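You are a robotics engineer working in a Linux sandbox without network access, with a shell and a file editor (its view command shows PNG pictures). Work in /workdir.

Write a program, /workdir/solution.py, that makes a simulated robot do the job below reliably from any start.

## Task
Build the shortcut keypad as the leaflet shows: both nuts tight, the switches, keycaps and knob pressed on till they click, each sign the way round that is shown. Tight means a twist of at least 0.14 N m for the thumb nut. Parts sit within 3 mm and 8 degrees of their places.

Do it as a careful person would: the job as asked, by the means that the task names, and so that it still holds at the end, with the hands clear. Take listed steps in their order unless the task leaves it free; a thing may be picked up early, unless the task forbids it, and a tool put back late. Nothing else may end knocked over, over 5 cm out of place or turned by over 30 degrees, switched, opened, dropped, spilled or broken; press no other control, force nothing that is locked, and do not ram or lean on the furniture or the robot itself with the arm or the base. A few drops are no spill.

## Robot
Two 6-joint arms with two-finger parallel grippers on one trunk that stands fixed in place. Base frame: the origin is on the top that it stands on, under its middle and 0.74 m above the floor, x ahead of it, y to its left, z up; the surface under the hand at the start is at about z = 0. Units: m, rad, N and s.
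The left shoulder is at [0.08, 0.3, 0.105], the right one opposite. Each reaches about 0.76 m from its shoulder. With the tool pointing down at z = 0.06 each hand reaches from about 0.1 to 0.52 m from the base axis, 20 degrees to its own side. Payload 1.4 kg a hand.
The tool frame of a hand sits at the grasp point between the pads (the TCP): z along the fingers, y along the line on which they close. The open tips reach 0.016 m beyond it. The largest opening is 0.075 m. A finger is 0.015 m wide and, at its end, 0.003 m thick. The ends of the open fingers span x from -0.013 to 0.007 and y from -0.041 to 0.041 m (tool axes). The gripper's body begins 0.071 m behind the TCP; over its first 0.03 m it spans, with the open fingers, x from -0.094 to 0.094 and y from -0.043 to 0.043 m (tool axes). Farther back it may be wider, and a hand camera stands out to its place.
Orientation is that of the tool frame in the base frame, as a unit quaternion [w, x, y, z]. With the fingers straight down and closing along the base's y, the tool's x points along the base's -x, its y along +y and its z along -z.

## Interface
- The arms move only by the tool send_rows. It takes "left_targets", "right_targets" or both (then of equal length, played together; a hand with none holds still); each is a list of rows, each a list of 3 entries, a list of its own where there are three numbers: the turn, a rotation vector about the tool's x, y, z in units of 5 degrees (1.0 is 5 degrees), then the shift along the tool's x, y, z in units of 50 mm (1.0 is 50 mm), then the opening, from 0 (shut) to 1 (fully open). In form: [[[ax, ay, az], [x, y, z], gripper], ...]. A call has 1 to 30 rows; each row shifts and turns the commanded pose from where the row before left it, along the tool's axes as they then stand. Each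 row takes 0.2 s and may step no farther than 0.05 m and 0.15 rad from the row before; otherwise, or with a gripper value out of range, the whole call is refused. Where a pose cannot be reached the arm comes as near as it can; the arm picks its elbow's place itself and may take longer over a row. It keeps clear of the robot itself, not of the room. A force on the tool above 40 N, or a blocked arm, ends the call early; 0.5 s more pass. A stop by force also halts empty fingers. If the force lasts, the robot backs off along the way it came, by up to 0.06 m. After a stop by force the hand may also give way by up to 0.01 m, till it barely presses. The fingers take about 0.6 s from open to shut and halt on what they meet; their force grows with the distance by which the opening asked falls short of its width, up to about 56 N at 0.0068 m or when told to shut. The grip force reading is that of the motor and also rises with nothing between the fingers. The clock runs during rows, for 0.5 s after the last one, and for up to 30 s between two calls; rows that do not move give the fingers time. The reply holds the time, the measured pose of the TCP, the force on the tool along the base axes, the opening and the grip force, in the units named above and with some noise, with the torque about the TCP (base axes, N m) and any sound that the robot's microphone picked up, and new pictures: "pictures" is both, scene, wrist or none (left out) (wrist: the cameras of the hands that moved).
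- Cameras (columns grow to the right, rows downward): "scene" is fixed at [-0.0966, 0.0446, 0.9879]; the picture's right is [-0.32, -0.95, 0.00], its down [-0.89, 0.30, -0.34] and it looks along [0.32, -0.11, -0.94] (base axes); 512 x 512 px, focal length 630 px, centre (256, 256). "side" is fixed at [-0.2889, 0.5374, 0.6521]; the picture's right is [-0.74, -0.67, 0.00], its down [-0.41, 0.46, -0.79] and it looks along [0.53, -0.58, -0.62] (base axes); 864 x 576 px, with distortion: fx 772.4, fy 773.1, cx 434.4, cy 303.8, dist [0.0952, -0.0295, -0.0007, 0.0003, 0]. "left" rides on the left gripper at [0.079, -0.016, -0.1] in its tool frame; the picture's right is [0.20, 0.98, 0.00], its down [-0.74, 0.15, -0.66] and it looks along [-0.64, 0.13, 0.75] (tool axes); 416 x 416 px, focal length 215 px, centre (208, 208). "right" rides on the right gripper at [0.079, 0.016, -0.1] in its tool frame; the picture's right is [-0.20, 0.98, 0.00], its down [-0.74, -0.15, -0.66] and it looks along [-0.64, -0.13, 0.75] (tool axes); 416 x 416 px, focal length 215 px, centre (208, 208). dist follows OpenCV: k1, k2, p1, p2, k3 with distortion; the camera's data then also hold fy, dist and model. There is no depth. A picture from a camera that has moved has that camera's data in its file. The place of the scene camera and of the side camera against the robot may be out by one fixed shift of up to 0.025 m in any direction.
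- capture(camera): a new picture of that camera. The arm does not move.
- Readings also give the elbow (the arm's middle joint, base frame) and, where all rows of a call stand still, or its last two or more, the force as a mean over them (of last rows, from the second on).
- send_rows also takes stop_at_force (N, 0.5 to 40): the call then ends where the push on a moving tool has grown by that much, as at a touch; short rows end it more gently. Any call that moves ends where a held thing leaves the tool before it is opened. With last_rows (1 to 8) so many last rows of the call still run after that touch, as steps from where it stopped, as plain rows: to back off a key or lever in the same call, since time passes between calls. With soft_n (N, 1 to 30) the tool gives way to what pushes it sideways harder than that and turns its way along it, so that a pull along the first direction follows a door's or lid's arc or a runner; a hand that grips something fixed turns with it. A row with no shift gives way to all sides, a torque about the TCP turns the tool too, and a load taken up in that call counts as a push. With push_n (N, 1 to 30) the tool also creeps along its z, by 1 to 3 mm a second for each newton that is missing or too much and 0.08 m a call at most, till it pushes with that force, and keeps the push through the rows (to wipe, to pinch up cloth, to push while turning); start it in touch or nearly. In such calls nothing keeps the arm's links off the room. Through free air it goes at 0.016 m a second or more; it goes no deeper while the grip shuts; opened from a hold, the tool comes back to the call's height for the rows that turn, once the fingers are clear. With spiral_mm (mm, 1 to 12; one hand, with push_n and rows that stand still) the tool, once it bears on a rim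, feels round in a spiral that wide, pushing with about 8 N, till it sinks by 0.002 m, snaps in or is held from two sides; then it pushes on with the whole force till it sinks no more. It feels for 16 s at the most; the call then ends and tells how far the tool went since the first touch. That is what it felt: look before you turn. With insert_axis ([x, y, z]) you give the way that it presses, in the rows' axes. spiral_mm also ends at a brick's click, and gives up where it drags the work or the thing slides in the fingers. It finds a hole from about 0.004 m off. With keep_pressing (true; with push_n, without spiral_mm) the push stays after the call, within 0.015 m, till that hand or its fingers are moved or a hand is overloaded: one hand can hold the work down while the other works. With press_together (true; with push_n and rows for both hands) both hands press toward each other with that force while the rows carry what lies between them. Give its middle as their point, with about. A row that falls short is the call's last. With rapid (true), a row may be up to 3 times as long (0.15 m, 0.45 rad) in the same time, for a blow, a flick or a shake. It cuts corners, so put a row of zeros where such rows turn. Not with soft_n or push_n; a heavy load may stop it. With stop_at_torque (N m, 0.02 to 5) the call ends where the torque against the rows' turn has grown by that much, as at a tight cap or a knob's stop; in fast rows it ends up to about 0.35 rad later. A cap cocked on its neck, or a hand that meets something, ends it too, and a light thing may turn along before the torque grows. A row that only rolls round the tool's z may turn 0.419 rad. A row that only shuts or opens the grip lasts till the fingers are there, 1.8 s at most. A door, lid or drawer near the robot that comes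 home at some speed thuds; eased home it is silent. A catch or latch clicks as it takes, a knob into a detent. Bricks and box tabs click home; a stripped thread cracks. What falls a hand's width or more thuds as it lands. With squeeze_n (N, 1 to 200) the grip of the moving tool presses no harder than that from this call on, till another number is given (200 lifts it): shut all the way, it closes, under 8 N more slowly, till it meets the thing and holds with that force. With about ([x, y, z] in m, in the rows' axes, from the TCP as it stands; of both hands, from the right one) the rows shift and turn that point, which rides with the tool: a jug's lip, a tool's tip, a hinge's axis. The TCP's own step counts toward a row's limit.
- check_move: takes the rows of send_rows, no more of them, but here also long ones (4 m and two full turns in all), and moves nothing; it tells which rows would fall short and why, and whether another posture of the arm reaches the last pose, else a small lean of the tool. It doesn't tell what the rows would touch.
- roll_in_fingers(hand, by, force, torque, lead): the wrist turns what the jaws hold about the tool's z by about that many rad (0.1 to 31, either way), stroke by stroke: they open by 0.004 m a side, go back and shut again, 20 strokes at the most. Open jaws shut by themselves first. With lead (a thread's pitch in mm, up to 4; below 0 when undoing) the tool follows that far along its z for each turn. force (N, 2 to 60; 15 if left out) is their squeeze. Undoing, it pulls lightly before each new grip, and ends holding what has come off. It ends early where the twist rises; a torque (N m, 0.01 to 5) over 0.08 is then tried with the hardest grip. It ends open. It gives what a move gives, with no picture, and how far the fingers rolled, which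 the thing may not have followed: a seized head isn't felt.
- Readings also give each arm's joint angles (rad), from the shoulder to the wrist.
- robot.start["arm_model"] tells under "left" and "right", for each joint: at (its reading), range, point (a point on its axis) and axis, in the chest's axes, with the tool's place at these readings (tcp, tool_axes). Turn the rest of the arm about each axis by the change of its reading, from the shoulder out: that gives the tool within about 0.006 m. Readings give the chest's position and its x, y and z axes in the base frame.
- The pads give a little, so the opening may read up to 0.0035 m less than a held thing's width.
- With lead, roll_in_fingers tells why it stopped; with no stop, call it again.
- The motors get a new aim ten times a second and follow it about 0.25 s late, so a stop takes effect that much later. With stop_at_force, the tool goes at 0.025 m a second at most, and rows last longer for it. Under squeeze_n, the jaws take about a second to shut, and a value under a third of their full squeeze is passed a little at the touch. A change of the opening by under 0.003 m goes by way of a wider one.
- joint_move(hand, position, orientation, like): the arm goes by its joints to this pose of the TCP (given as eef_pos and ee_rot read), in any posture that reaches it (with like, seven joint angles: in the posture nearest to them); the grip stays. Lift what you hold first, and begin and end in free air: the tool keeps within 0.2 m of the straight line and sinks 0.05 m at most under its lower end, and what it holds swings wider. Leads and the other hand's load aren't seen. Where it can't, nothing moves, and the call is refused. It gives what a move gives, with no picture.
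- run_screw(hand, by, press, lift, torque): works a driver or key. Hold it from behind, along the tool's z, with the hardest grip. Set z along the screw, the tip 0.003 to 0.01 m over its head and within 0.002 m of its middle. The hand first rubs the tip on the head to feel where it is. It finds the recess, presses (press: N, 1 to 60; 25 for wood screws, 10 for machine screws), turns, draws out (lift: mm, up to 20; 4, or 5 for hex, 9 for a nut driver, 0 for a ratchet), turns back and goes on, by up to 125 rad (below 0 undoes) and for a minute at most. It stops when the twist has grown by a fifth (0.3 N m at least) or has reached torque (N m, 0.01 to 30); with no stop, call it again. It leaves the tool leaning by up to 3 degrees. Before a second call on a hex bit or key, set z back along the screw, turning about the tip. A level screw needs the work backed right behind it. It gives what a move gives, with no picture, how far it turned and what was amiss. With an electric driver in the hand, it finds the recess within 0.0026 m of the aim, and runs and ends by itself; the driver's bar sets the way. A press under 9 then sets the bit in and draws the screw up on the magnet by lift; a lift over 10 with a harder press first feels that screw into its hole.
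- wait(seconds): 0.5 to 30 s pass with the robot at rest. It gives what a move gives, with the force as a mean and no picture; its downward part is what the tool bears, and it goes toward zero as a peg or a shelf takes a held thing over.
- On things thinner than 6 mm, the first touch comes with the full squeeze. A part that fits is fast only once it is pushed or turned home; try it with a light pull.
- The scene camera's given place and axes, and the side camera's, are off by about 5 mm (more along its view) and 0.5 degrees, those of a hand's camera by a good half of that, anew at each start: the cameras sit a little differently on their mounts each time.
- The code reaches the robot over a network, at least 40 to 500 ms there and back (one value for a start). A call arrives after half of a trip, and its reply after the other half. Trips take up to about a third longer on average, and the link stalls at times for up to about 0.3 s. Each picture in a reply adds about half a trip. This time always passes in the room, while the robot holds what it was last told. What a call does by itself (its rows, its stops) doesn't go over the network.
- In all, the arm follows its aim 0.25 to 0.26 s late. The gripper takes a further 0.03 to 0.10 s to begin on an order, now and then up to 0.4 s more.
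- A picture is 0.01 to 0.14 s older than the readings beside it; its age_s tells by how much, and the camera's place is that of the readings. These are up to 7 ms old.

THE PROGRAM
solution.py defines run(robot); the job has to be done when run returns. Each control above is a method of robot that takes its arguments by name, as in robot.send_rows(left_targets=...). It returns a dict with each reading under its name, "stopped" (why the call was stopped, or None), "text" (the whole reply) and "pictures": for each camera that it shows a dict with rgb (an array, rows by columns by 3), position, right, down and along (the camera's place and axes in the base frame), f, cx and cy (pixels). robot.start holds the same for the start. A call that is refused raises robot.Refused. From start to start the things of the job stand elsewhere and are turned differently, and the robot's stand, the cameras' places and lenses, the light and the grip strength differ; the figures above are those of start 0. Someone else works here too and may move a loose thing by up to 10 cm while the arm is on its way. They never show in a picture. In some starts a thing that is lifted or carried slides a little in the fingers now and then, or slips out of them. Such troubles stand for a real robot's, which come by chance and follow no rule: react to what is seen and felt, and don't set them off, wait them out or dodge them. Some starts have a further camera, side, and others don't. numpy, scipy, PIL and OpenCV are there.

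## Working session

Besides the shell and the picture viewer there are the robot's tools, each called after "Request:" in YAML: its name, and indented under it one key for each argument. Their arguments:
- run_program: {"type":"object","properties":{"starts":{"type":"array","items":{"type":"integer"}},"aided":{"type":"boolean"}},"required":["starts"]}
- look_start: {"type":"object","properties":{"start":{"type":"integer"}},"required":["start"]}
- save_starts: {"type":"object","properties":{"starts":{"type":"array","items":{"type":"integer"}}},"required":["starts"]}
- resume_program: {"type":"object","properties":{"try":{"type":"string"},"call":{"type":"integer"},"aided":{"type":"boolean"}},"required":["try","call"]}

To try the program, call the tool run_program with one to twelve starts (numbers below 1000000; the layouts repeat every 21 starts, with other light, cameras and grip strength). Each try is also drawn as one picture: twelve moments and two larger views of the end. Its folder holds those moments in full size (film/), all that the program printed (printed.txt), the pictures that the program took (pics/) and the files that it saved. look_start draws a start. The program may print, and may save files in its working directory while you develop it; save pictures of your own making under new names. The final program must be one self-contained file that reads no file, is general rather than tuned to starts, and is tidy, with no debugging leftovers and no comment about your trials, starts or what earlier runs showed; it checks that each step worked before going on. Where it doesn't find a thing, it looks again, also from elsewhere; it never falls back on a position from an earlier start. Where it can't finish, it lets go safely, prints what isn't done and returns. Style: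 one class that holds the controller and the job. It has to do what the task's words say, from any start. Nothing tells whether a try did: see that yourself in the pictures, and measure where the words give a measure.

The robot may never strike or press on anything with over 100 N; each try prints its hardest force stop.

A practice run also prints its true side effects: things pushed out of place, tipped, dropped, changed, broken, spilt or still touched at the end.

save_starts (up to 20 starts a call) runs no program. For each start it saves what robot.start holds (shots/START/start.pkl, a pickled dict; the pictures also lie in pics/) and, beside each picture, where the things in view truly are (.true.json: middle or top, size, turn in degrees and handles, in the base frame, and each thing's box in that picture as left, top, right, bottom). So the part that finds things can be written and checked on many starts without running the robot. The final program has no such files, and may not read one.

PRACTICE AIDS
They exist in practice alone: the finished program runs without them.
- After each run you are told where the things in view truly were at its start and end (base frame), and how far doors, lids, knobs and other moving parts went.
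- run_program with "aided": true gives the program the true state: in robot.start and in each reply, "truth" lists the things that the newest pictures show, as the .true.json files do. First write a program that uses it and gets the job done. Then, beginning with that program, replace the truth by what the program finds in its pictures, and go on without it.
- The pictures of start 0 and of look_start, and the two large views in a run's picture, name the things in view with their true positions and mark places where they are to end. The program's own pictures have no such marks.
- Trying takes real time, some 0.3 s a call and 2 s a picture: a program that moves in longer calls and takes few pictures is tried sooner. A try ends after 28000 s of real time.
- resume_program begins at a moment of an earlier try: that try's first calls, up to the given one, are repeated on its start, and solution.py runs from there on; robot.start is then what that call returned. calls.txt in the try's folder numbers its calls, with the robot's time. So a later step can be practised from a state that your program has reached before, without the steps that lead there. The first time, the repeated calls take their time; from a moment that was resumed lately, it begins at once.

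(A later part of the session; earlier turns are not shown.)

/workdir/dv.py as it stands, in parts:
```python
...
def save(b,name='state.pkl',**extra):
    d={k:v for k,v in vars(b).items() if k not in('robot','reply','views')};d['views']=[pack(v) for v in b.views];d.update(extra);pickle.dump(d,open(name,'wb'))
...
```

Request:
run_program:
  starts: [412,413,414,415,416,417,418,419,420,421,422,423]

```text
start 412: the program ran to its end; ended at 1642 s after 1150 calls; force stops 0; side effects: none; picture: runs/078_start412/film.png
truly, at the start (base frame, m): keypad base middle [0.157, 0.022, 0.019], turned 89.0 degrees; circuit board middle [0.302, -0.014, 0.019], turned -103.0 degrees; switch plate middle [0.377, -0.05, 0.012], turned -90.0 degrees; thumb nut middle [0.387, 0.142, 0.007], turned 11.0 degrees; thumb nut middle [0.055, 0.135, 0.007], turned 169.0 degrees; red key switch middle [0.165, 0.179, 0.008], turned -162.0 degrees; blue key switch middle [0.098, 0.167, 0.008], turned 20.0 degrees; yellow key switch middle [0.281, 0.263, 0.008], turned -150.0 degrees; green key switch middle [0.302, 0.153, 0.008], turned -16.0 degrees; brown key switch middle [0.12, 0.203, 0.008], turned 39.0 degrees; teal keycap middle [0.32, -0.369, 0.006], turned 68.0 degrees; orange keycap middle [0.151, -0.141, 0.006], turned 44.0 degrees; purple keycap middle [0.302, -0.328, 0.006], turned -105.0 degrees; pink keycap middle [0.051, -0.143, 0.006], turned -61.0 degrees; cream keycap middle [0.112, -0.215, 0.006], turned -58.0 degrees; knurled knob middle [0.388, -0.194, 0.009], turned -119.0 degrees
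truly, at the end (base frame, m): keypad base middle [0.157, 0.022, 0.019], turned 89.0 degrees; circuit board middle [0.151, 0.022, 0.027], turned 89.0 degrees; switch plate middle [0.151, 0.022, 0.023], turned -91.0 degrees; thumb nut middle [0.148, -0.073, 0.032], turned -134.0 degrees; thumb nut middle [0.153, 0.117, 0.032], turned 133.0 degrees; red key switch middle [0.149, -0.038, 0.028], turned 89.0 degrees; blue key switch middle [0.15, -0.014, 0.028], turned -1.0 degrees; yellow key switch middle [0.15, 0.01, 0.028], turned 178.0 degrees; green key switch middle [0.151, 0.034, 0.028], turned -1.0 degrees; brown key switch middle [0.151, 0.058, 0.028], turned -91.0 degrees; teal keycap middle [0.149, -0.038, 0.037], turned 89.0 degrees; orange keycap middle [0.15, -0.014, 0.037], turned 89.0 degrees; purple keycap middle [0.15, 0.01, 0.037], turned 88.0 degrees; pink keycap middle [0.151, 0.034, 0.037], turned 89.0 degrees; cream keycap middle [0.151, 0.058, 0.037], turned 88.0 degrees; knurled knob middle [0.152, 0.082, 0.034], turned -114.0 degrees
Trying again: the first nut is not between the fingers
Trying again: the fingers missed the brown switch
The keypad is built.

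start 413: the program ran to its end; ended at 1100 s after 812 calls; force stops 0; side effects: none; picture: runs/078_start413/film.png
truly, at the start (base frame, m): keypad base middle [0.248, 0.005, 0.019], turned -102.0 degrees; circuit board middle [0.347, 0.0, 0.019], turned -90.0 degrees; switch plate middle [0.423, 0.007, 0.012], turned -96.0 degrees; thumb nut middle [0.156, 0.202, 0.007], turned -36.0 degrees; thumb nut middle [0.437, 0.218, 0.007], turned -100.0 degrees; red key switch middle [0.256, 0.208, 0.008], turned -170.0 degrees; blue key switch middle [0.294, 0.177, 0.008], turned 166.0 degrees; yellow key switch middle [0.202, 0.208, 0.008], turned -72.0 degrees; green key switch middle [0.189, 0.278, 0.008], turned 45.0 degrees; brown key switch middle [0.335, 0.205, 0.008], turned -56.0 degrees; teal keycap middle [0.212, -0.237, 0.006], turned -129.0 degrees; orange keycap middle [0.093, -0.115, 0.006], turned -116.0 degrees; purple keycap middle [0.066, -0.023, 0.006], turned -87.0 degrees; pink keycap middle [0.415, -0.181, 0.006], turned 168.0 degrees; cream keycap middle [0.165, -0.146, 0.006], turned 130.0 degrees; knurled knob middle [0.282, -0.205, 0.009], turned 82.0 degrees
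truly, at the end (base frame, m): keypad base middle [0.247, 0.005, 0.019], turned -102.0 degrees; circuit board middle [0.254, 0.003, 0.027], turned -102.0 degrees; switch plate middle [0.254, 0.003, 0.023], turned -102.0 degrees; thumb nut middle [0.234, -0.09, 0.032], turned -86.0 degrees; thumb nut middle [0.274, 0.096, 0.032], turned -152.0 degrees; red key switch middle [0.267, 0.061, 0.028], turned 167.0 degrees; blue key switch middle [0.261, 0.038, 0.028], turned 167.0 degrees; yellow key switch middle [0.256, 0.014, 0.028], turned -103.0 degrees; green key switch middle [0.251, -0.009, 0.028], turned -103.0 degrees; brown key switch middle [0.246, -0.032, 0.028], turned -102.0 degrees; teal keycap middle [0.267, 0.061, 0.037], turned -102.0 degrees; orange keycap middle [0.261, 0.038, 0.037], turned -103.0 degrees; purple keycap middle [0.256, 0.014, 0.037], turned -102.0 degrees; pink keycap middle [0.251, -0.009, 0.037], turned -103.0 degrees; cream keycap middle [0.246, -0.032, 0.037], turned -102.0 degrees; knurled knob middle [0.241, -0.056, 0.034], turned 100.0 degrees
The keypad is built.

start 414: the program ran to its end; ended at 1547 s after 1082 calls; force stops 0; side effects: none; picture: runs/078_start414/film.png
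truly, at the start (base frame, m): keypad base middle [0.226, -0.076, 0.019], turned -91.0 degrees; circuit board middle [0.415, 0.14, 0.009], turned 70.0 degrees; switch plate middle [0.427, -0.1, 0.012], turned -90.0 degrees; thumb nut middle [0.253, 0.247, 0.007], turned -65.0 degrees; thumb nut middle [0.304, 0.065, 0.007], turned -105.0 degrees; red key switch middle [0.311, -0.008, 0.008], turned 91.0 degrees; blue key switch middle [0.307, -0.094, 0.008], turned -110.0 degrees; yellow key switch middle [0.31, -0.052, 0.008], turned -60.0 degrees; green key switch middle [0.157, 0.273, 0.008], turned -86.0 degrees; brown key switch middle [0.216, 0.097, 0.008], turned 180.0 degrees; teal keycap middle [0.083, -0.166, 0.006], turned 76.0 degrees; orange keycap middle [0.21, -0.248, 0.006], turned -26.0 degrees; purple keycap middle [0.145, -0.128, 0.006], turned -155.0 degrees; pink keycap middle [0.118, -0.254, 0.006], turned 71.0 degrees; cream keycap middle [0.301, -0.345, 0.006], turned -62.0 degrees; knurled knob middle [0.308, -0.227, 0.009], turned -4.0 degrees
truly, at the end (base frame, m): keypad base middle [0.225, -0.076, 0.019], turned -92.0 degrees; circuit board middle [0.232, -0.077, 0.027], turned -92.0 degrees; switch plate middle [0.232, -0.077, 0.023], turned -92.0 degrees; thumb nut middle [0.229, -0.171, 0.032], turned -111.0 degrees; thumb nut middle [0.235, 0.018, 0.032], turned -132.0 degrees; red key switch middle [0.233, -0.017, 0.028], turned 88.0 degrees; blue key switch middle [0.233, -0.041, 0.028], turned -92.0 degrees; yellow key switch middle [0.232, -0.065, 0.028], turned -2.0 degrees; green key switch middle [0.231, -0.089, 0.028], turned 88.0 degrees; brown key switch middle [0.231, -0.113, 0.028], turned -92.0 degrees; teal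 keycap middle [0.233, -0.017, 0.037], turned -92.0 degrees; orange keycap middle [0.233, -0.041, 0.037], turned -93.0 degrees; purple keycap middle [0.232, -0.065, 0.037], turned -92.0 degrees; pink keycap middle [0.231, -0.089, 0.037], turned -92.0 degrees; cream keycap middle [0.231, -0.113, 0.037], turned -92.0 degrees; knurled knob middle [0.23, -0.137, 0.034], turned -4.0 degrees
Trying again: the fingers do not come down beside the yellow switch
The keypad is built.

start 415: the program ran to its end; ended at 1178 s after 846 calls; force stops 0; side effects: none; picture: runs/078_start415/film.png
truly, at the start (base frame, m): keypad base middle [0.248, 0.0, 0.019], turned -90.0 degrees; circuit board middle [0.152, -0.173, 0.009], turned -178.0 degrees; switch plate middle [0.419, -0.008, 0.012], turned -88.0 degrees; thumb nut middle [0.288, 0.272, 0.007], turned -7.0 degrees; thumb nut middle [0.23, 0.274, 0.007], turned -111.0 degrees; red key switch middle [0.285, 0.186, 0.008], turned -85.0 degrees; blue key switch middle [0.141, -0.005, 0.008], turned -91.0 degrees; yellow key switch middle [0.325, 0.207, 0.008], turned 6.0 degrees; green key switch middle [0.355, 0.263, 0.008], turned -74.0 degrees; brown key switch middle [0.159, 0.217, 0.008], turned 4.0 degrees; teal keycap middle [0.401, -0.308, 0.006], turned 33.0 degrees; orange keycap middle [0.236, -0.313, 0.006], turned 41.0 degrees; purple keycap middle [0.136, 0.05, 0.006], turned 138.0 degrees; pink keycap middle [0.419, -0.166, 0.006], turned -167.0 degrees; cream keycap middle [0.44, -0.247, 0.006], turned 32.0 degrees; knurled knob middle [0.34, 0.116, 0.009], turned 25.0 degrees
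truly, at the end (base frame, m): keypad base middle [0.247, -0.001, 0.019], turned -91.0 degrees; circuit board middle [0.254, -0.001, 0.027], turned -91.0 degrees; switch plate middle [0.254, -0.001, 0.023], turned -91.0 degrees; thumb nut middle [0.253, -0.096, 0.032], turned -32.0 degrees; thumb nut middle [0.255, 0.094, 0.032], turned -136.0 degrees; red key switch middle [0.255, 0.059, 0.028], turned -91.0 degrees; blue key switch middle [0.255, 0.035, 0.028], turned -91.0 degrees; yellow key switch middle [0.254, 0.011, 0.028], turned -1.0 degrees; green key switch middle [0.254, -0.013, 0.028], turned -92.0 degrees; brown key switch middle [0.254, -0.037, 0.028], turned 0.0 degrees; teal keycap middle [0.255, 0.059, 0.037], turned -90.0 degrees; orange keycap middle [0.255, 0.035, 0.037], turned -91.0 degrees; purple keycap middle [0.254, 0.011, 0.037], turned -91.0 degrees; pink keycap middle [0.254, -0.013, 0.037], turned -91.0 degrees; cream keycap middle [0.254, -0.037, 0.037], turned -91.0 degrees; knurled knob middle [0.253, -0.061, 0.034], turned 23.0 degrees
The keypad is built.

start 416: the program ran to its end; ended at 1390 s after 925 calls; force stops 0; side effects: none; picture: runs/078_start416/film.png
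truly, at the start (base frame, m): keypad base middle [0.261, -0.001, 0.019], turned -93.0 degrees; circuit board middle [0.347, 0.0, 0.019], turned -90.0 degrees; switch plate middle [0.422, -0.001, 0.012], turned -83.0 degrees; thumb nut middle [0.35, 0.212, 0.007], turned -135.0 degrees; thumb nut middle [0.373, 0.283, 0.007], turned -48.0 degrees; red key switch middle [0.19, 0.282, 0.008], turned 40.0 degrees; blue key switch middle [0.073, 0.081, 0.008], turned -24.0 degrees; yellow key switch middle [0.15, 0.03, 0.008], turned -171.0 degrees; green key switch middle [0.26, 0.384, 0.008], turned 23.0 degrees; brown key switch middle [0.247, 0.265, 0.008], turned 176.0 degrees; teal keycap middle [0.174, -0.057, 0.006], turned 61.0 degrees; orange keycap middle [0.338, -0.24, 0.006], turned 173.0 degrees; purple keycap middle [0.334, -0.292, 0.006], turned -82.0 degrees; pink keycap middle [0.317, -0.145, 0.006], turned -145.0 degrees; cream keycap middle [0.239, -0.287, 0.006], turned 121.0 degrees; knurled knob middle [0.146, -0.172, 0.009], turned -9.0 degrees
truly, at the end (base frame, m): keypad base middle [0.26, -0.001, 0.019], turned -93.0 degrees; circuit board middle [0.267, -0.002, 0.027], turned -93.0 degrees; switch plate middle [0.267, -0.002, 0.023], turned -93.0 degrees; thumb nut middle [0.262, -0.097, 0.032], turned -170.0 degrees; thumb nut middle [0.273, 0.093, 0.032], turned -81.0 degrees; red key switch middle [0.27, 0.058, 0.028], turned -93.0 degrees; blue key switch middle [0.269, 0.034, 0.028], turned -93.0 degrees; yellow key switch middle [0.268, 0.01, 0.028], turned 177.0 degrees; green key switch middle [0.266, -0.014, 0.028], turned -3.0 degrees; brown key switch middle [0.265, -0.038, 0.028], turned 177.0 degrees; teal keycap middle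 [0.27, 0.058, 0.037], turned -93.0 degrees; orange keycap middle [0.269, 0.034, 0.037], turned -93.0 degrees; purple keycap middle [0.268, 0.01, 0.037], turned -93.0 degrees; pink keycap middle [0.266, -0.014, 0.037], turned -93.0 degrees; cream keycap middle [0.265, -0.038, 0.037], turned -93.0 degrees; knurled knob middle [0.264, -0.062, 0.034], turned -12.0 degrees
Trying again: the red switch slipped out of the fingers
Trying again: the orange keycap slipped out of the fingers
The keypad is built.

start 417: the program ran to its end; ended at 1091 s after 803 calls; force stops 0; side effects: none; picture: runs/078_start417/film.png
truly, at the start (base frame, m): keypad base middle [0.26, 0.005, 0.019], turned -87.0 degrees; circuit board middle [0.353, 0.008, 0.019], turned -89.0 degrees; switch plate middle [0.421, 0.001, 0.012], turned -88.0 degrees; thumb nut middle [0.229, 0.191, 0.007], turned 140.0 degrees; thumb nut middle [0.151, 0.255, 0.007], turned 61.0 degrees; red key switch middle [0.371, 0.227, 0.008], turned 88.0 degrees; blue key switch middle [0.188, 0.375, 0.008], turned -164.0 degrees; yellow key switch middle [0.131, 0.151, 0.008], turned 130.0 degrees; green key switch middle [0.305, 0.192, 0.008], turned 129.0 degrees; brown key switch middle [0.159, 0.053, 0.008], turned -129.0 degrees; teal keycap middle [0.126, -0.169, 0.006], turned -12.0 degrees; orange keycap middle [0.323, -0.177, 0.006], turned -37.0 degrees; purple keycap middle [0.441, -0.225, 0.006], turned 97.0 degrees; pink keycap middle [0.18, -0.21, 0.006], turned 115.0 degrees; cream keycap middle [0.229, -0.301, 0.006], turned 30.0 degrees; knurled knob middle [0.287, -0.244, 0.009], turned 170.0 degrees
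truly, at the end (base frame, m): keypad base middle [0.258, 0.005, 0.019], turned -87.0 degrees; circuit board middle [0.265, 0.005, 0.027], turned -87.0 degrees; switch plate middle [0.265, 0.005, 0.023], turned -87.0 degrees; thumb nut middle [0.26, 0.1, 0.032], turned 107.0 degrees; thumb nut middle [0.27, -0.089, 0.032], turned 66.0 degrees; red key switch middle [0.261, 0.065, 0.028], turned 93.0 degrees; blue key switch middle [0.263, 0.041, 0.028], turned -177.0 degrees; yellow key switch middle [0.264, 0.017, 0.028], turned 93.0 degrees; green key switch middle [0.265, -0.007, 0.028], turned 94.0 degrees; brown key switch middle [0.267, -0.031, 0.028], turned -86.0 degrees; teal keycap middle [0.261, 0.065, 0.037], turned -87.0 degrees; orange keycap middle [0.263, 0.041, 0.037], turned -86.0 degrees; purple keycap middle [0.264, 0.017, 0.037], turned -87.0 degrees; pink keycap middle [0.265, -0.007, 0.037], turned -87.0 degrees; cream keycap middle [0.267, -0.031, 0.037], turned -87.0 degrees; knurled knob middle [0.268, -0.055, 0.034], turned 172.0 degrees
The keypad is built.

start 418: the program ran to its end; ended at 4408 s after 2949 calls; force stops 0; side effects: none; picture: runs/078_start418/film.png
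truly, at the start (base frame, m): keypad base middle [0.238, -0.069, 0.019], turned -91.0 degrees; circuit board middle [0.383, -0.226, 0.015], turned 131.0 degrees; switch plate middle [0.453, -0.126, 0.012], turned -84.0 degrees; thumb nut middle [0.346, -0.093, 0.007], turned -158.0 degrees; thumb nut middle [0.1, 0.03, 0.007], turned 75.0 degrees; red key switch middle [0.389, 0.02, 0.008], turned -174.0 degrees; blue key switch middle [0.146, 0.138, 0.008], turned 93.0 degrees; yellow key switch middle [0.266, 0.188, 0.008], turned 3.0 degrees; green key switch middle [0.345, 0.138, 0.008], turned -83.0 degrees; brown key switch middle [0.484, 0.08, 0.008], turned -172.0 degrees; teal keycap middle [0.268, -0.308, 0.006], turned 100.0 degrees; orange keycap middle [0.14, -0.306, 0.006], turned -122.0 degrees; purple keycap middle [0.089, -0.122, 0.006], turned -67.0 degrees; pink keycap middle [0.239, -0.238, 0.006], turned 54.0 degrees; cream keycap middle [0.154, -0.115, 0.006], turned -146.0 degrees; knurled knob middle [0.285, 0.131, 0.009], turned -142.0 degrees
truly, at the end (base frame, m): keypad base middle [0.236, -0.07, 0.019], turned -92.0 degrees; circuit board middle [0.243, -0.071, 0.027], turned -92.0 degrees; switch plate middle [0.243, -0.071, 0.023], turned -92.0 degrees; thumb nut middle [0.24, -0.165, 0.032], turned -180.0 degrees; thumb nut middle [0.247, 0.025, 0.032], turned 40.0 degrees; red key switch middle [0.245, -0.011, 0.028], turned 178.0 degrees; blue key switch middle [0.244, -0.035, 0.028], turned -3.0 degrees; yellow key switch middle [0.243, -0.059, 0.028], turned -2.0 degrees; green key switch middle [0.243, -0.083, 0.028], turned -92.0 degrees; brown key switch middle [0.242, -0.107, 0.028], turned -92.0 degrees; teal keycap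 middle [0.245, -0.011, 0.037], turned -92.0 degrees; orange keycap middle [0.244, -0.035, 0.037], turned -92.0 degrees; purple keycap middle [0.243, -0.059, 0.037], turned -92.0 degrees; pink keycap middle [0.243, -0.083, 0.037], turned -92.0 degrees; cream keycap middle [0.242, -0.107, 0.037], turned -93.0 degrees; knurled knob middle [0.241, -0.131, 0.034], turned 1.0 degrees
Trying again: the fingers missed the brown switch
Trying again: the fingers missed the brown switch
Trying again: the fingers missed the brown switch
Trying again: the fingers missed the brown switch
Trying again: the fingers missed the brown switch
Trying again: the fingers missed the brown switch
Trying again: the fingers missed the brown switch
Trying again: the fingers missed the brown switch
Trying again: the fingers missed the brown switch
Trying again: the brown switch does not go in
Trying again: the fingers do not come down beside the purple keycap
The keypad is built.

start 419: the program ran to its end; ended at 1582 s after 1147 calls; force stops 0; side effects: none; picture: runs/078_start419/film.png
truly, at the start (base frame, m): keypad base middle [0.234, -0.076, 0.019], turned -93.0 degrees; circuit board middle [0.355, -0.057, 0.019], turned -106.0 degrees; switch plate middle [0.427, -0.1, 0.012], turned -90.0 degrees; thumb nut middle [0.195, 0.134, 0.007], turned -120.0 degrees; thumb nut middle [0.438, 0.091, 0.007], turned -103.0 degrees; red key switch middle [0.09, -0.159, 0.008], turned -6.0 degrees; blue key switch middle [0.303, 0.158, 0.008], turned 178.0 degrees; yellow key switch middle [0.147, -0.135, 0.008], turned -129.0 degrees; green key switch middle [0.157, 0.16, 0.008], turned 171.0 degrees; brown key switch middle [0.201, 0.203, 0.008], turned -3.0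 degrees; teal keycap middle [0.354, -0.223, 0.006], turned -68.0 degrees; orange keycap middle [0.33, -0.321, 0.006], turned 147.0 degrees; purple keycap middle [0.205, -0.328, 0.006], turned -113.0 degrees; pink keycap middle [0.249, -0.255, 0.006], turned -7.0 degrees; cream keycap middle [0.132, -0.205, 0.006], turned -148.0 degrees; knurled knob middle [0.397, -0.386, 0.009], turned 173.0 degrees
truly, at the end (base frame, m): keypad base middle [0.233, -0.077, 0.019], turned -93.0 degrees; circuit board middle [0.239, -0.078, 0.027], turned -94.0 degrees; switch plate middle [0.239, -0.078, 0.023], turned -94.0 degrees; thumb nut middle [0.245, 0.018, 0.032], turned -161.0 degrees; thumb nut middle [0.234, -0.172, 0.032], turned -173.0 degrees; red key switch middle [0.243, -0.018, 0.028], turned -90.0 degrees; blue key switch middle [0.242, -0.042, 0.028], turned 176.0 degrees; yellow key switch middle [0.24, -0.066, 0.028], turned -94.0 degrees; green key switch middle [0.239, -0.09, 0.028], turned 86.0 degrees; brown key switch middle [0.237, -0.113, 0.028], turned 86.0 degrees; teal keycap middle [0.243, -0.018, 0.037], turned -94.0 degrees; orange keycap middle [0.242, -0.042, 0.037], turned -94.0 degrees; purple keycap middle [0.24, -0.066, 0.037], turned -94.0 degrees; pink keycap middle [0.239, -0.09, 0.037], turned -95.0 degrees; cream keycap middle [0.237, -0.113, 0.037], turned -93.0 degrees; knurled knob middle [0.236, -0.137, 0.034], turned 173.0 degrees
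Trying again: the green switch does not go in
The keypad is built.

start 420: the program ran to its end; ended at 1821 s after 1340 calls; force stops 0; side effects: none; picture: runs/078_start420/film.png
truly, at the start (base frame, m): keypad base middle [0.202, -0.019, 0.019], turned -92.0 degrees; circuit board middle [0.297, -0.05, 0.019], turned -90.0 degrees; switch plate middle [0.371, -0.051, 0.012], turned -85.0 degrees; thumb nut middle [0.233, 0.14, 0.007], turned -83.0 degrees; thumb nut middle [0.014, 0.071, 0.007], turned 162.0 degrees; red key switch middle [0.007, 0.189, 0.008], turned -52.0 degrees; blue key switch middle [0.358, 0.239, 0.008], turned 14.0 degrees; yellow key switch middle [0.068, 0.091, 0.008], turned -13.0 degrees; green key switch middle [0.037, 0.137, 0.008], turned -5.0 degrees; brown key switch middle [0.084, 0.023, 0.008], turned -74.0 degrees; teal keycap middle [0.093, -0.043, 0.006], turned 22.0 degrees; orange keycap middle [0.052, -0.096, 0.006], turned -179.0 degrees; purple keycap middle [0.203, -0.235, 0.006], turned 2.0 degrees; pink keycap middle [0.155, -0.318, 0.006], turned 169.0 degrees; cream keycap middle [0.202, -0.295, 0.006], turned 50.0 degrees; knurled knob middle [0.401, -0.263, 0.009], turned 60.0 degrees
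truly, at the end (base frame, m): keypad base middle [0.2, -0.019, 0.019], turned -93.0 degrees; circuit board middle [0.206, -0.02, 0.027], turned -93.0 degrees; switch plate middle [0.206, -0.019, 0.023], turned -93.0 degrees; thumb nut middle [0.211, 0.076, 0.032], turned -121.0 degrees; thumb nut middle [0.202, -0.114, 0.032], turned -172.0 degrees; red key switch middle [0.209, 0.04, 0.028], turned 87.0 degrees; blue key switch middle [0.208, 0.016, 0.028], turned -3.0 degrees; yellow key switch middle [0.207, -0.008, 0.028], turned -93.0 degrees; green key switch middle [0.206, -0.032, 0.028], turned 87.0 degrees; brown key switch middle [0.205, -0.056, 0.028], turned -93.0 degrees; teal keycap middle [0.209, 0.04, 0.037], turned -93.0 degrees; orange keycap middle [0.208, 0.016, 0.037], turned -93.0 degrees; purple keycap middle [0.207, -0.008, 0.037], turned -93.0 degrees; pink keycap middle [0.206, -0.032, 0.037], turned -93.0 degrees; cream keycap middle [0.205, -0.056, 0.037], turned -93.0 degrees; knurled knob middle [0.204, -0.08, 0.034], turned 53.0 degrees
Trying again: the fingers missed the purple keycap
Trying again: the fingers do not come down beside the purple keycap
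Trying again: the fingers missed the cream keycap
The keypad is built.

start 421: the program ran to its end; ended at 1731 s after 1204 calls; force stops 0; side effects: none; picture: runs/078_start421/film.png
truly, at the start (base frame, m): keypad base middle [0.118, -0.071, 0.019], turned 93.0 degrees; circuit board middle [0.346, -0.059, 0.019], turned -87.0 degrees; switch plate middle [0.435, -0.059, 0.012], turned -91.0 degrees; thumb nut middle [0.439, 0.083, 0.007], turned -23.0 degrees; thumb nut middle [0.153, 0.262, 0.007], turned 134.0 degrees; red key switch middle [0.228, 0.185, 0.008], turned -138.0 degrees; blue key switch middle [0.187, -0.191, 0.008], turned -149.0 degrees; yellow key switch middle [0.242, -0.004, 0.008], turned 76.0 degrees; green key switch middle [0.333, 0.195, 0.008], turned -159.0 degrees; brown key switch middle [0.384, 0.224, 0.008], turned 126.0 degrees; teal keycap middle [0.031, -0.102, 0.006], turned 130.0 degrees; orange keycap middle [0.441, -0.281, 0.006], turned 76.0 degrees; purple keycap middle [0.195, -0.046, 0.006], turned 128.0 degrees; pink keycap middle [0.242, -0.353, 0.006], turned 48.0 degrees; cream keycap middle [0.286, -0.296, 0.006], turned -52.0 degrees; knurled knob middle [0.227, -0.131, 0.009], turned 48.0 degrees
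truly, at the end (base frame, m): keypad base middle [0.118, -0.07, 0.019], turned 92.0 degrees; circuit board middle [0.111, -0.07, 0.027], turned 92.0 degrees; switch plate middle [0.111, -0.07, 0.023], turned -88.0 degrees; thumb nut middle [0.115, -0.165, 0.032], turned 45.0 degrees; thumb nut middle [0.107, 0.025, 0.032], turned 133.0 degrees; red key switch middle [0.114, -0.13, 0.028], turned -178.0 degrees; blue key switch middle [0.113, -0.106, 0.028], turned -177.0 degrees; yellow key switch middle [0.112, -0.082, 0.028], turned 92.0 degrees; green key switch middle [0.111, -0.058, 0.028], turned -178.0 degrees; brown key switch middle [0.11, -0.034, 0.028], turned 93.0 degrees; teal keycap middle [0.114, -0.13, 0.037], turned 92.0 degrees; orange keycap middle [0.113, -0.106, 0.037], turned 92.0 degrees; purple keycap middle [0.112, -0.082, 0.037], turned 93.0 degrees; pink keycap middle [0.111, -0.058, 0.037], turned 93.0 degrees; cream keycap middle [0.11, -0.034, 0.037], turned 92.0 degrees; knurled knob middle [0.109, -0.01, 0.034], turned 48.0 degrees
The keypad is built.

start 422: the program ran to its end; ended at 2111 s after 1250 calls; force stops 0; side effects: none; picture: runs/078_start422/film.png
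truly, at the start (base frame, m): keypad base middle [0.234, -0.091, 0.019], turned -98.0 degrees; circuit board middle [0.354, -0.097, 0.019], turned -87.0 degrees; switch plate middle [0.45, -0.099, 0.012], turned -83.0 degrees; thumb nut middle [0.293, 0.19, 0.007], turned 117.0 degrees; thumb nut middle [0.172, 0.1, 0.007], turned -40.0 degrees; red key switch middle [0.343, 0.067, 0.008], turned 141.0 degrees; blue key switch middle [0.152, -0.017, 0.008], turned 84.0 degrees; yellow key switch middle [0.224, 0.099, 0.008], turned 83.0 degrees; green key switch middle [0.44, 0.115, 0.008], turned 96.0 degrees; brown key switch middle [0.329, 0.243, 0.008], turned 48.0 degrees; teal keycap middle [0.147, -0.178, 0.006], turned 31.0 degrees; orange keycap middle [0.207, -0.33, 0.006], turned 109.0 degrees; purple keycap middle [0.094, -0.134, 0.006], turned 49.0 degrees; pink keycap middle [0.428, -0.251, 0.006], turned 31.0 degrees; cream keycap middle [0.338, -0.415, 0.006], turned -48.0 degrees; knurled knob middle [0.3, -0.303, 0.009], turned -97.0 degrees
truly, at the end (base frame, m): keypad base middle [0.233, -0.092, 0.019], turned -99.0 degrees; circuit board middle [0.239, -0.093, 0.027], turned -99.0 degrees; switch plate middle [0.239, -0.093, 0.023], turned -99.0 degrees; thumb nut middle [0.225, -0.187, 0.032], turned 91.0 degrees; thumb nut middle [0.254, 0.001, 0.032], turned -83.0 degrees; red key switch middle [0.249, -0.034, 0.028], turned 171.0 degrees; blue key switch middle [0.245, -0.058, 0.028], turned 81.0 degrees; yellow key switch middle [0.241, -0.081, 0.028], turned 172.0 degrees; green key switch middle [0.237, -0.105, 0.028], turned 171.0 degrees; teal keycap middle [0.249, -0.034, 0.037], turned -99.0 degrees; orange keycap middle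 [0.245, -0.058, 0.037], turned -99.0 degrees; purple keycap middle [0.241, -0.081, 0.037], turned -97.0 degrees; pink keycap middle [0.237, -0.105, 0.037], turned -98.0 degrees; cream keycap middle [0.234, -0.129, 0.037], turned -99.0 degrees; knurled knob middle [0.23, -0.152, 0.034], turned -108.0 degrees; pointer knob middle [0.225, -0.482, 0.01], turned -70.0 degrees
Trying again: the second nut slipped out of the fingers
Trying again: the purple keycap slipped out of the fingers
Trying again: the pink keycap slipped out of the fingers
The keypad is built.

start 423: the program ran to its end; ended at 1456 s after 916 calls; force stops 0; side effects: none; picture: runs/078_start423/film.png
truly, at the start (base frame, m): keypad base middle [0.215, -0.013, 0.019], turned -87.0 degrees; circuit board middle [0.343, 0.266, 0.009], turned 151.0 degrees; switch plate middle [0.399, -0.056, 0.012], turned -88.0 degrees; thumb nut middle [0.297, 0.13, 0.007], turned -127.0 degrees; thumb nut middle [0.247, 0.15, 0.007], turned -113.0 degrees; red key switch middle [0.347, 0.103, 0.008], turned 162.0 degrees; blue key switch middle [0.14, -0.02, 0.008], turned 60.0 degrees; yellow key switch middle [-0.004, 0.209, 0.008], turned -40.0 degrees; green key switch middle [0.285, 0.035, 0.008], turned -79.0 degrees; brown key switch middle [0.158, 0.153, 0.008], turned 165.0 degrees; teal keycap middle [0.36, -0.271, 0.006], turned -172.0 degrees; orange keycap middle [0.285, 0.07, 0.006], turned 109.0 degrees; purple keycap middle [0.121, -0.098, 0.006], turned 162.0 degrees; pink keycap middle [0.04, -0.077, 0.006], turned 85.0 degrees; cream keycap middle [0.248, -0.26, 0.006], turned -138.0 degrees; knurled knob middle [0.15, -0.26, 0.009], turned 16.0 degrees
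truly, at the end (base frame, m): keypad base middle [0.215, -0.013, 0.019], turned -87.0 degrees; circuit board middle [0.221, -0.013, 0.027], turned -87.0 degrees; switch plate middle [0.221, -0.013, 0.023], turned -87.0 degrees; thumb nut middle [0.226, -0.108, 0.032], turned -157.0 degrees; thumb nut middle [0.217, 0.082, 0.032], turned -161.0 degrees; red key switch middle [0.218, 0.047, 0.028], turned -177.0 degrees; blue key switch middle [0.22, 0.023, 0.028], turned 93.0 degrees; yellow key switch middle [0.221, -0.001, 0.028], turned -87.0 degrees; green key switch middle [0.222, -0.025, 0.028], turned -86.0 degrees; brown key switch middle [0.223, -0.049, 0.028], turned -177.0 degrees; teal keycap middle [0.218, 0.047, 0.037], turned -88.0 degrees; orange keycap middle [0.22, 0.023, 0.037], turned -87.0 degrees; purple keycap middle [0.221, -0.001, 0.037], turned -87.0 degrees; pink keycap middle [0.222, -0.025, 0.037], turned -87.0 degrees; cream keycap middle [0.223, -0.049, 0.037], turned -87.0 degrees; knurled knob middle [0.224, -0.073, 0.034], turned -164.0 degrees
The keypad is built.
```

```bash
cd /workdir; tail -n 5 runs/078_start412/calls.txt | cut -c1-200; ls runs/078_start412
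```

```text
1146 1634.1 s send_rows
1147 1635.5 s send_rows
1148 1636.5 s send_rows
1149 1636.7 s check_move
1150 1642.0 s send_rows
calls.txt
film
film.png
pics
printed.txt
solution.py
```

```bash
cd /workdir; ls runs/078_start422/film; ls runs/078_start422/pics | tail -6; ls runs/078_start418/pics | wc -l; python - <<'E'
from PIL import Image,ImageDraw
import glob
W=Image.new('RGB',(4*416,3*416))
for i,s in enumerate(range(412,424)):
    p=sorted(glob.glob('runs/078_start%d/pics/*.png'%s)+glob.glob('runs/078_start%d/pics/*.jpg'%s),key=lambda p:int(p.split('/')[-1].split('_')[0]))[-2]
    im=Image.open(p).convert('RGB');ImageDraw.Draw(im).text((4,4),'%d %s'%(s,p.split('/')[-1]),fill='red');W.paste(im,(i%4*416,i//4*416))
W.save('view/a.png')
E
```

```text
00_0s.png
01_51s.png
02_132s.png
03_200s.png
04_321s.png
05_495s.png
06_761s.png
07_987s.png
08_1219s.png
09_1427s.png
10_1759s.png
11_2111s.png
986_right.json
986_right.png
988_right.json
988_right.png
997_right.json
997_right.png
1746
```

View /workdir/view/a.png

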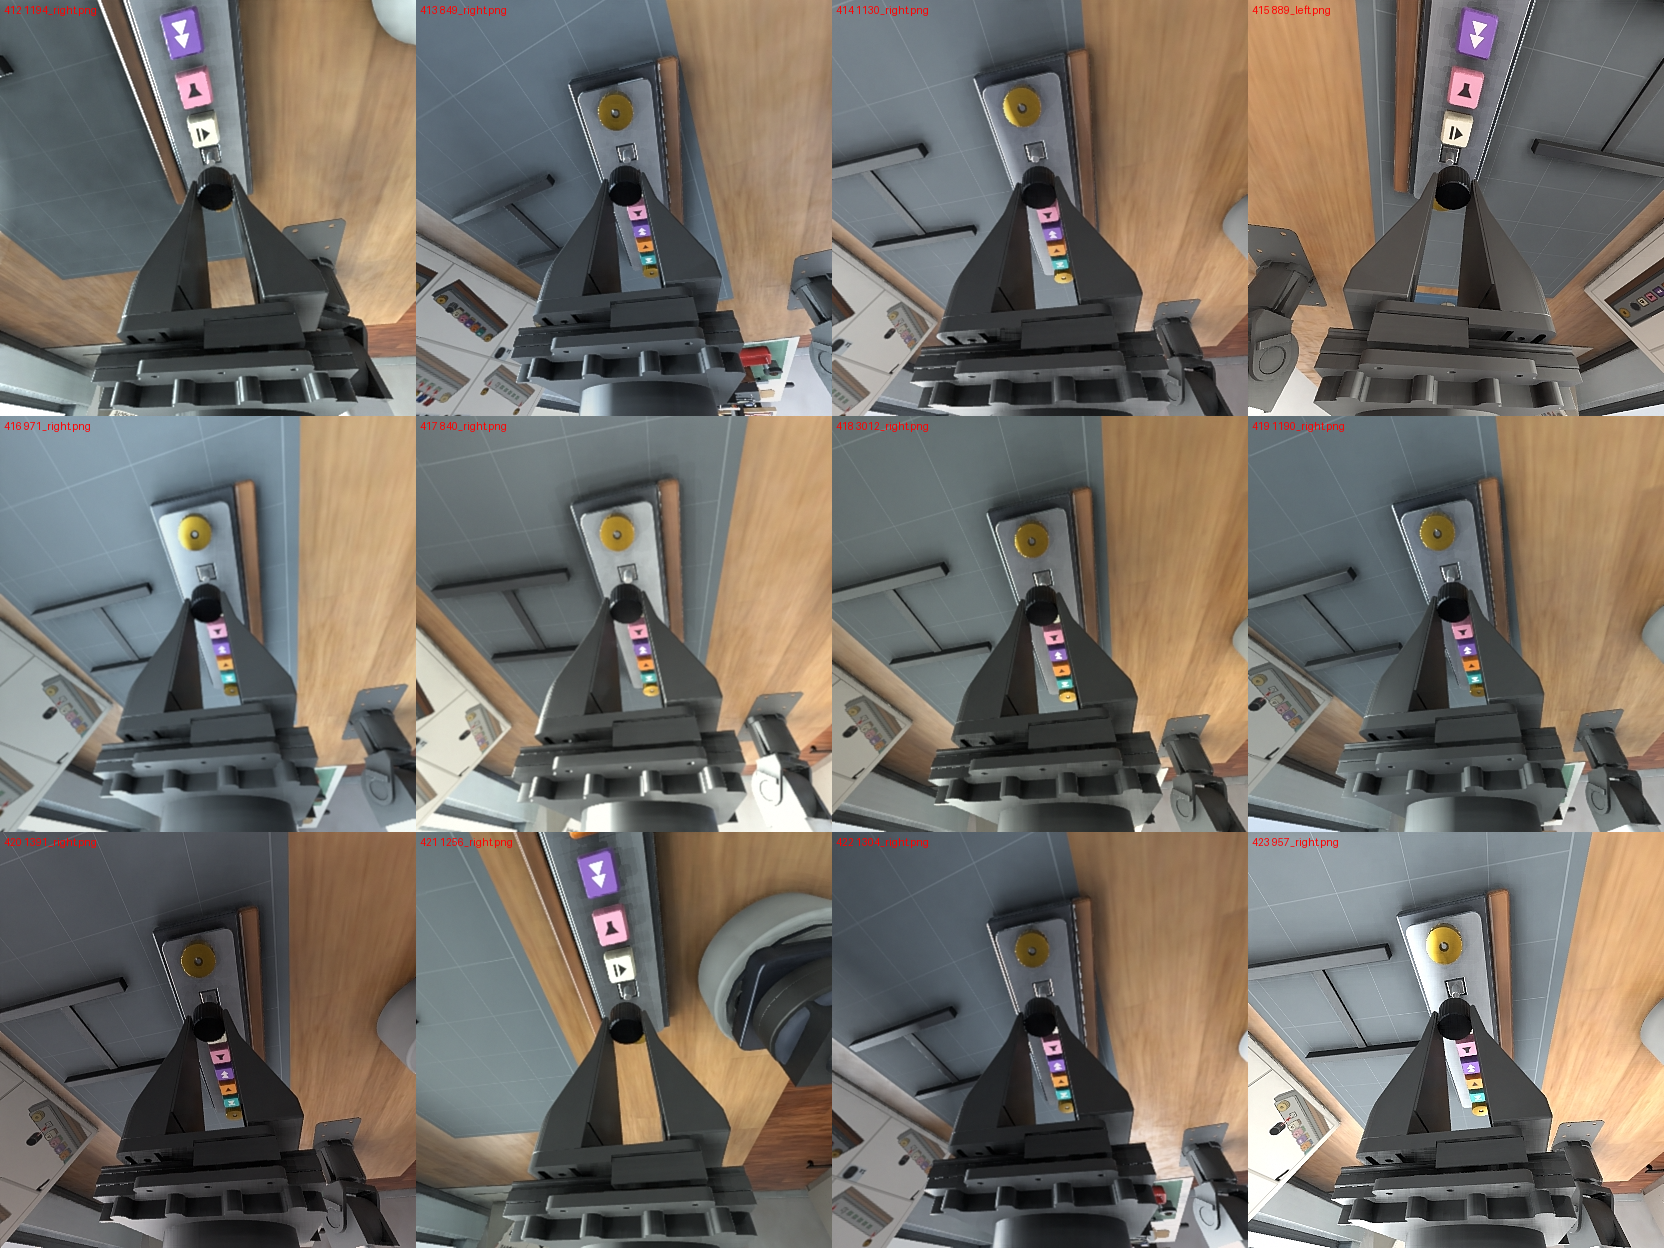

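View /workdir/runs/078_start422/film.png

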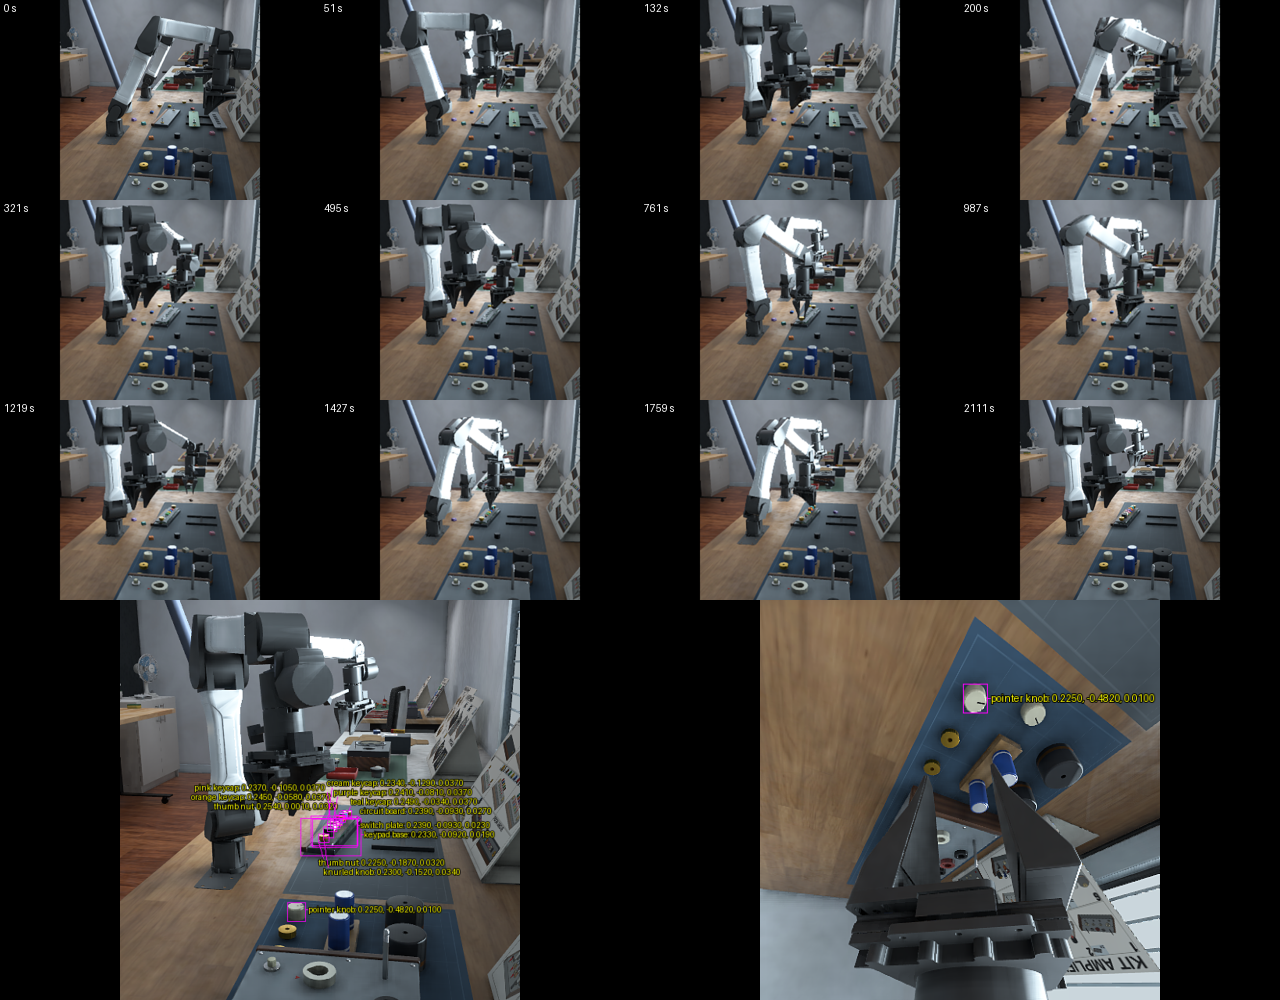

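```bash
cd /workdir && cmp solution.py final_078.py && echo same && wc -l solution.py && python -c "import ast;ast.parse(open('solution.py').read());print('parses')" && cat runs/078_start418/printed.txt | head -60 && ls runs/078_start418 && ls runs/078_start418/pics | wc -l
```

```text
same
1961 solution.py
parses
Trying again: the fingers missed the brown switch
Trying again: the fingers missed the brown switch
Trying again: the fingers missed the brown switch
Trying again: the fingers missed the brown switch
Trying again: the fingers missed the brown switch
Trying again: the fingers missed the brown switch
Trying again: the fingers missed the brown switch
Trying again: the fingers missed the brown switch
Trying again: the fingers missed the brown switch
Trying again: the brown switch does not go in
Trying again: the fingers do not come down beside the purple keycap
The keypad is built.
calls.txt
film
film.png
pics
printed.txt
solution.py
1746
```

```bash
cd /workdir && grep -nE "open\(|pickle|imwrite|imread|truth|\.save\(|DEV|start [0-9]|trial|earlier run|np\.load" solution.py | head -20; grep -nE "^class |^def |^import |^from " solution.py; sed -n 1,80p solution.py
```

```text
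7:import itertools
8:import re
9:from collections import Counter
11:import cv2
12:import numpy as np
13:from numpy.linalg import inv, norm
14:from scipy.ndimage import maximum_filter
15:from scipy.optimize import linear_sum_assignment
16:from scipy.signal import fftconvolve
17:from scipy.spatial import ConvexHull, cKDTree
18:from scipy.spatial.transform import Rotation
84:class Record:
91:def turn(vector):
99:def frame(rotation, position):
107:def twist(vector):
113:def untwist(pose):
117:def level(x=0.0, y=0.0, z=0.0, yaw=0.0):
122:def heading(pose):
126:def wrap(angle):
130:def levelled(pose):
134:def at_height(pose, z):
138:def backed(tool, distance):
143:def carry(pose, points):
148:def unit(vectors):
152:def span(half, step):
157:def grid(*ranges):
162:def edge_points(corners, counts):
169:def correlate(image, kernel):
173:def oblong(length, width, z=0.0, x=0.0, y=0.0, corner=0.0):
180:def circle(diameter, z=0.0, x=0.0, count=24):
185:def drawn(corners, step=1.5, facing=1):
193:def solid(*rings, step=1.5):
205:def sign(*halves, upright=False):
211:def part(name, kind, *colours, x=0.0, marks=()):
219:def likeness(colours, wanted):
234:def kind(size, turns, edges, patch=None, force=3, dip=0.0, upright=True, **lengths):
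253:def tumbled(upright, angle, *edges):
266:def block(length, width, height):
315:def leaflet():
341:class Stuck(Exception):
345:class Mishap(Exception):
349:class KeypadBuilder:
1960:def run(robot):
"""Builds the shortcut keypad with two soft arms and their hand cameras.

Lengths are in m and angles in rad, except in the tables of shapes, which are in mm.
A pose is a 4 x 4 matrix.  The keypad's frame lies on the table midway between its studs,
with x toward the knob and y away from the wooden strip.
"""
import itertools
import re
from collections import Counter

import cv2
import numpy as np
from numpy.linalg import inv, norm
from scipy.ndimage import maximum_filter
from scipy.optimize import linear_sum_assignment
from scipy.signal import fftconvolve
from scipy.spatial import ConvexHull, cKDTree
from scipy.spatial.transform import Rotation

MM = 1e-3
DEG = np.pi / 180
JOINTS = [0, 1, 3, 4, 5, 6]
FULL_GAP = 0.075
FLAT = [0, 0, 1, 0, 0, -1]
DOWN = np.diag([-1.0, 1.0, -1.0, 1.0])

# Friction: how far a joint trails its aim while it moves, and how far it may at rest.
SLIDE = np.array([4, 8.5, 7, 6, 6.5, 6]) * 1e-3
STICK = 2 * SLIDE
BACKLASH = np.array([2.2, 0, 0, 0, 0, 0]) * 1e-3
STIFFNESS = np.array([80, 80, 80, 10, 10, 10])
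STRAIGHT_ELBOW = 0.68
LINK_MASSES = np.array([0, 1.3, 1.2, 0.4, 0.4, 0.7])

# Errors of an arm, usual value and spread.  The rows: joint offsets, sag per N m of gravity,
# twist of the arm's foot, twist of the camera's mount.
USUAL_ERRORS = np.array([[0, 0, 24, 0, 0, 0], [0, 1.2, 0, 24, 35, 0],
                         [0, 0, 0, 0, -14, 0], [0, 0, 0, 0, 0, 0]]) * 1e-3
ERROR_SPREAD = np.array([[25, 20, 20, 55, 40, 35], [0, 1, 1.5, 6, 10, 0],
                         [8, 8, 6, 8, 8, 0], [0.4, 0.4, 0.4, 3, 3, 3]]) * 1e-3

# Joint angles of the views over the table; the same angles give the mirrored pose on the right.
SURVEY = [[-0.9, -0.4, 1.9, 1.4, 1.8, -1.7], [-0.1, -0.3, 1.9, 1.4, 1.9, -1.5],
          [0.9, 0.0, 1.8, 1.3, 2.0, -1.8], [1.1, -0.3, 1.9, 1.4, 1.7, -1.3],
          [0.9, 0.4, 1.2, 1.35, 1.6, 0.0], [0.6, -0.2, 1.9, 1.3, 1.3, 1.4],
          [0.5, -0.3, 2.0, 1.3, 1.1, 1.9], [0.3, -0.3, 2.0, 1.3, 1.3, 1.8],
          [-0.7, -0.3, 1.9, 1.0, 1.3, 1.8], [-0.9, 0.0, 1.8, 1.3, 1.1, 1.7],
          [-1.6, -0.3, 2.0, 1.3, 1.2, 1.5], [-1.3, -0.3, 1.8, 1.4, 1.3, 1.1]]
PARK = np.array([-0.9, -0.1, 1.7, 1.4, 1.57, 0.0])
# The swing at which a hand nears the mast, the joints that draw it in to pass, and views behind an arm's foot.
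BY_MAST = 1.55
TUCKED = [-0.45, 2.0, 1.45, 1.57]
BEHIND = [np.r_[swing, TUCKED, roll] for swing, roll in
          [(-1.9, 1.3), (-2.4, 1.3), (-2.5, -1.0), (2.9, 1.3), (2.7, -1.6), (2.1, -1.3), (1.6, -1.6)]]
# About where the left hand feels for the table.
SOUNDINGS = [(0.2, 0.14), (0.38, 0.12), (0.18, -0.1)]

# Outlines of the left hand's fingers as its camera sees them: x, outward from the pad, z.
FINGERS = np.array([[[13.1, 15.9, -47.7], [9.7, 6.2, -17.2], [5.2, 3.1, 15.2],
                     [5.2, 0.3, 15.2], [-8.3, -0.1, 11.6], [-41.0, 0.8, -36.6]],
                    [[12.8, 13.4, -48.1], [9.5, 4.6, -16.4], [5.8, 2.9, 14.8],
                     [5.8, 0.1, 14.8], [-7.2, 0.4, 15.3], [-41.9, -0.5, -36.1]]]) * MM
# Cross sections of a finger from its tip up: z, least x, greatest x, thickness.
FINGER_SECTIONS = np.array([[15.2, -8, 5.5, 3], [-17, -29, 9.6, 5.5],
                            [-48, -46, 13, 15], [-68, -50, 16, 29]]) * MM
TIP = 15.2 * MM
PAD = -1.3 * MM
TIPS = np.array([[-1, 0, 0, PAD], [0, 1, 0, 0], [0, 0, -1, TIP], [0, 0, 0, 1]])
LOOKOUT = 52 * MM
LEAN = 9 * DEG
CRUISE = 0.085
OPENING = 15 * MM
HOVER = 35 * MM
GIVE = 0.1 * MM
TOUCH = 3.3
TIGHT = 0.27
RUN_DOWN = 6.5
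FIRM = 40
LIGHT = 4
DIAGONALS = np.array([[1, 1], [-1, -1], [1, -1], [-1, 1]]) / np.sqrt(2)
```

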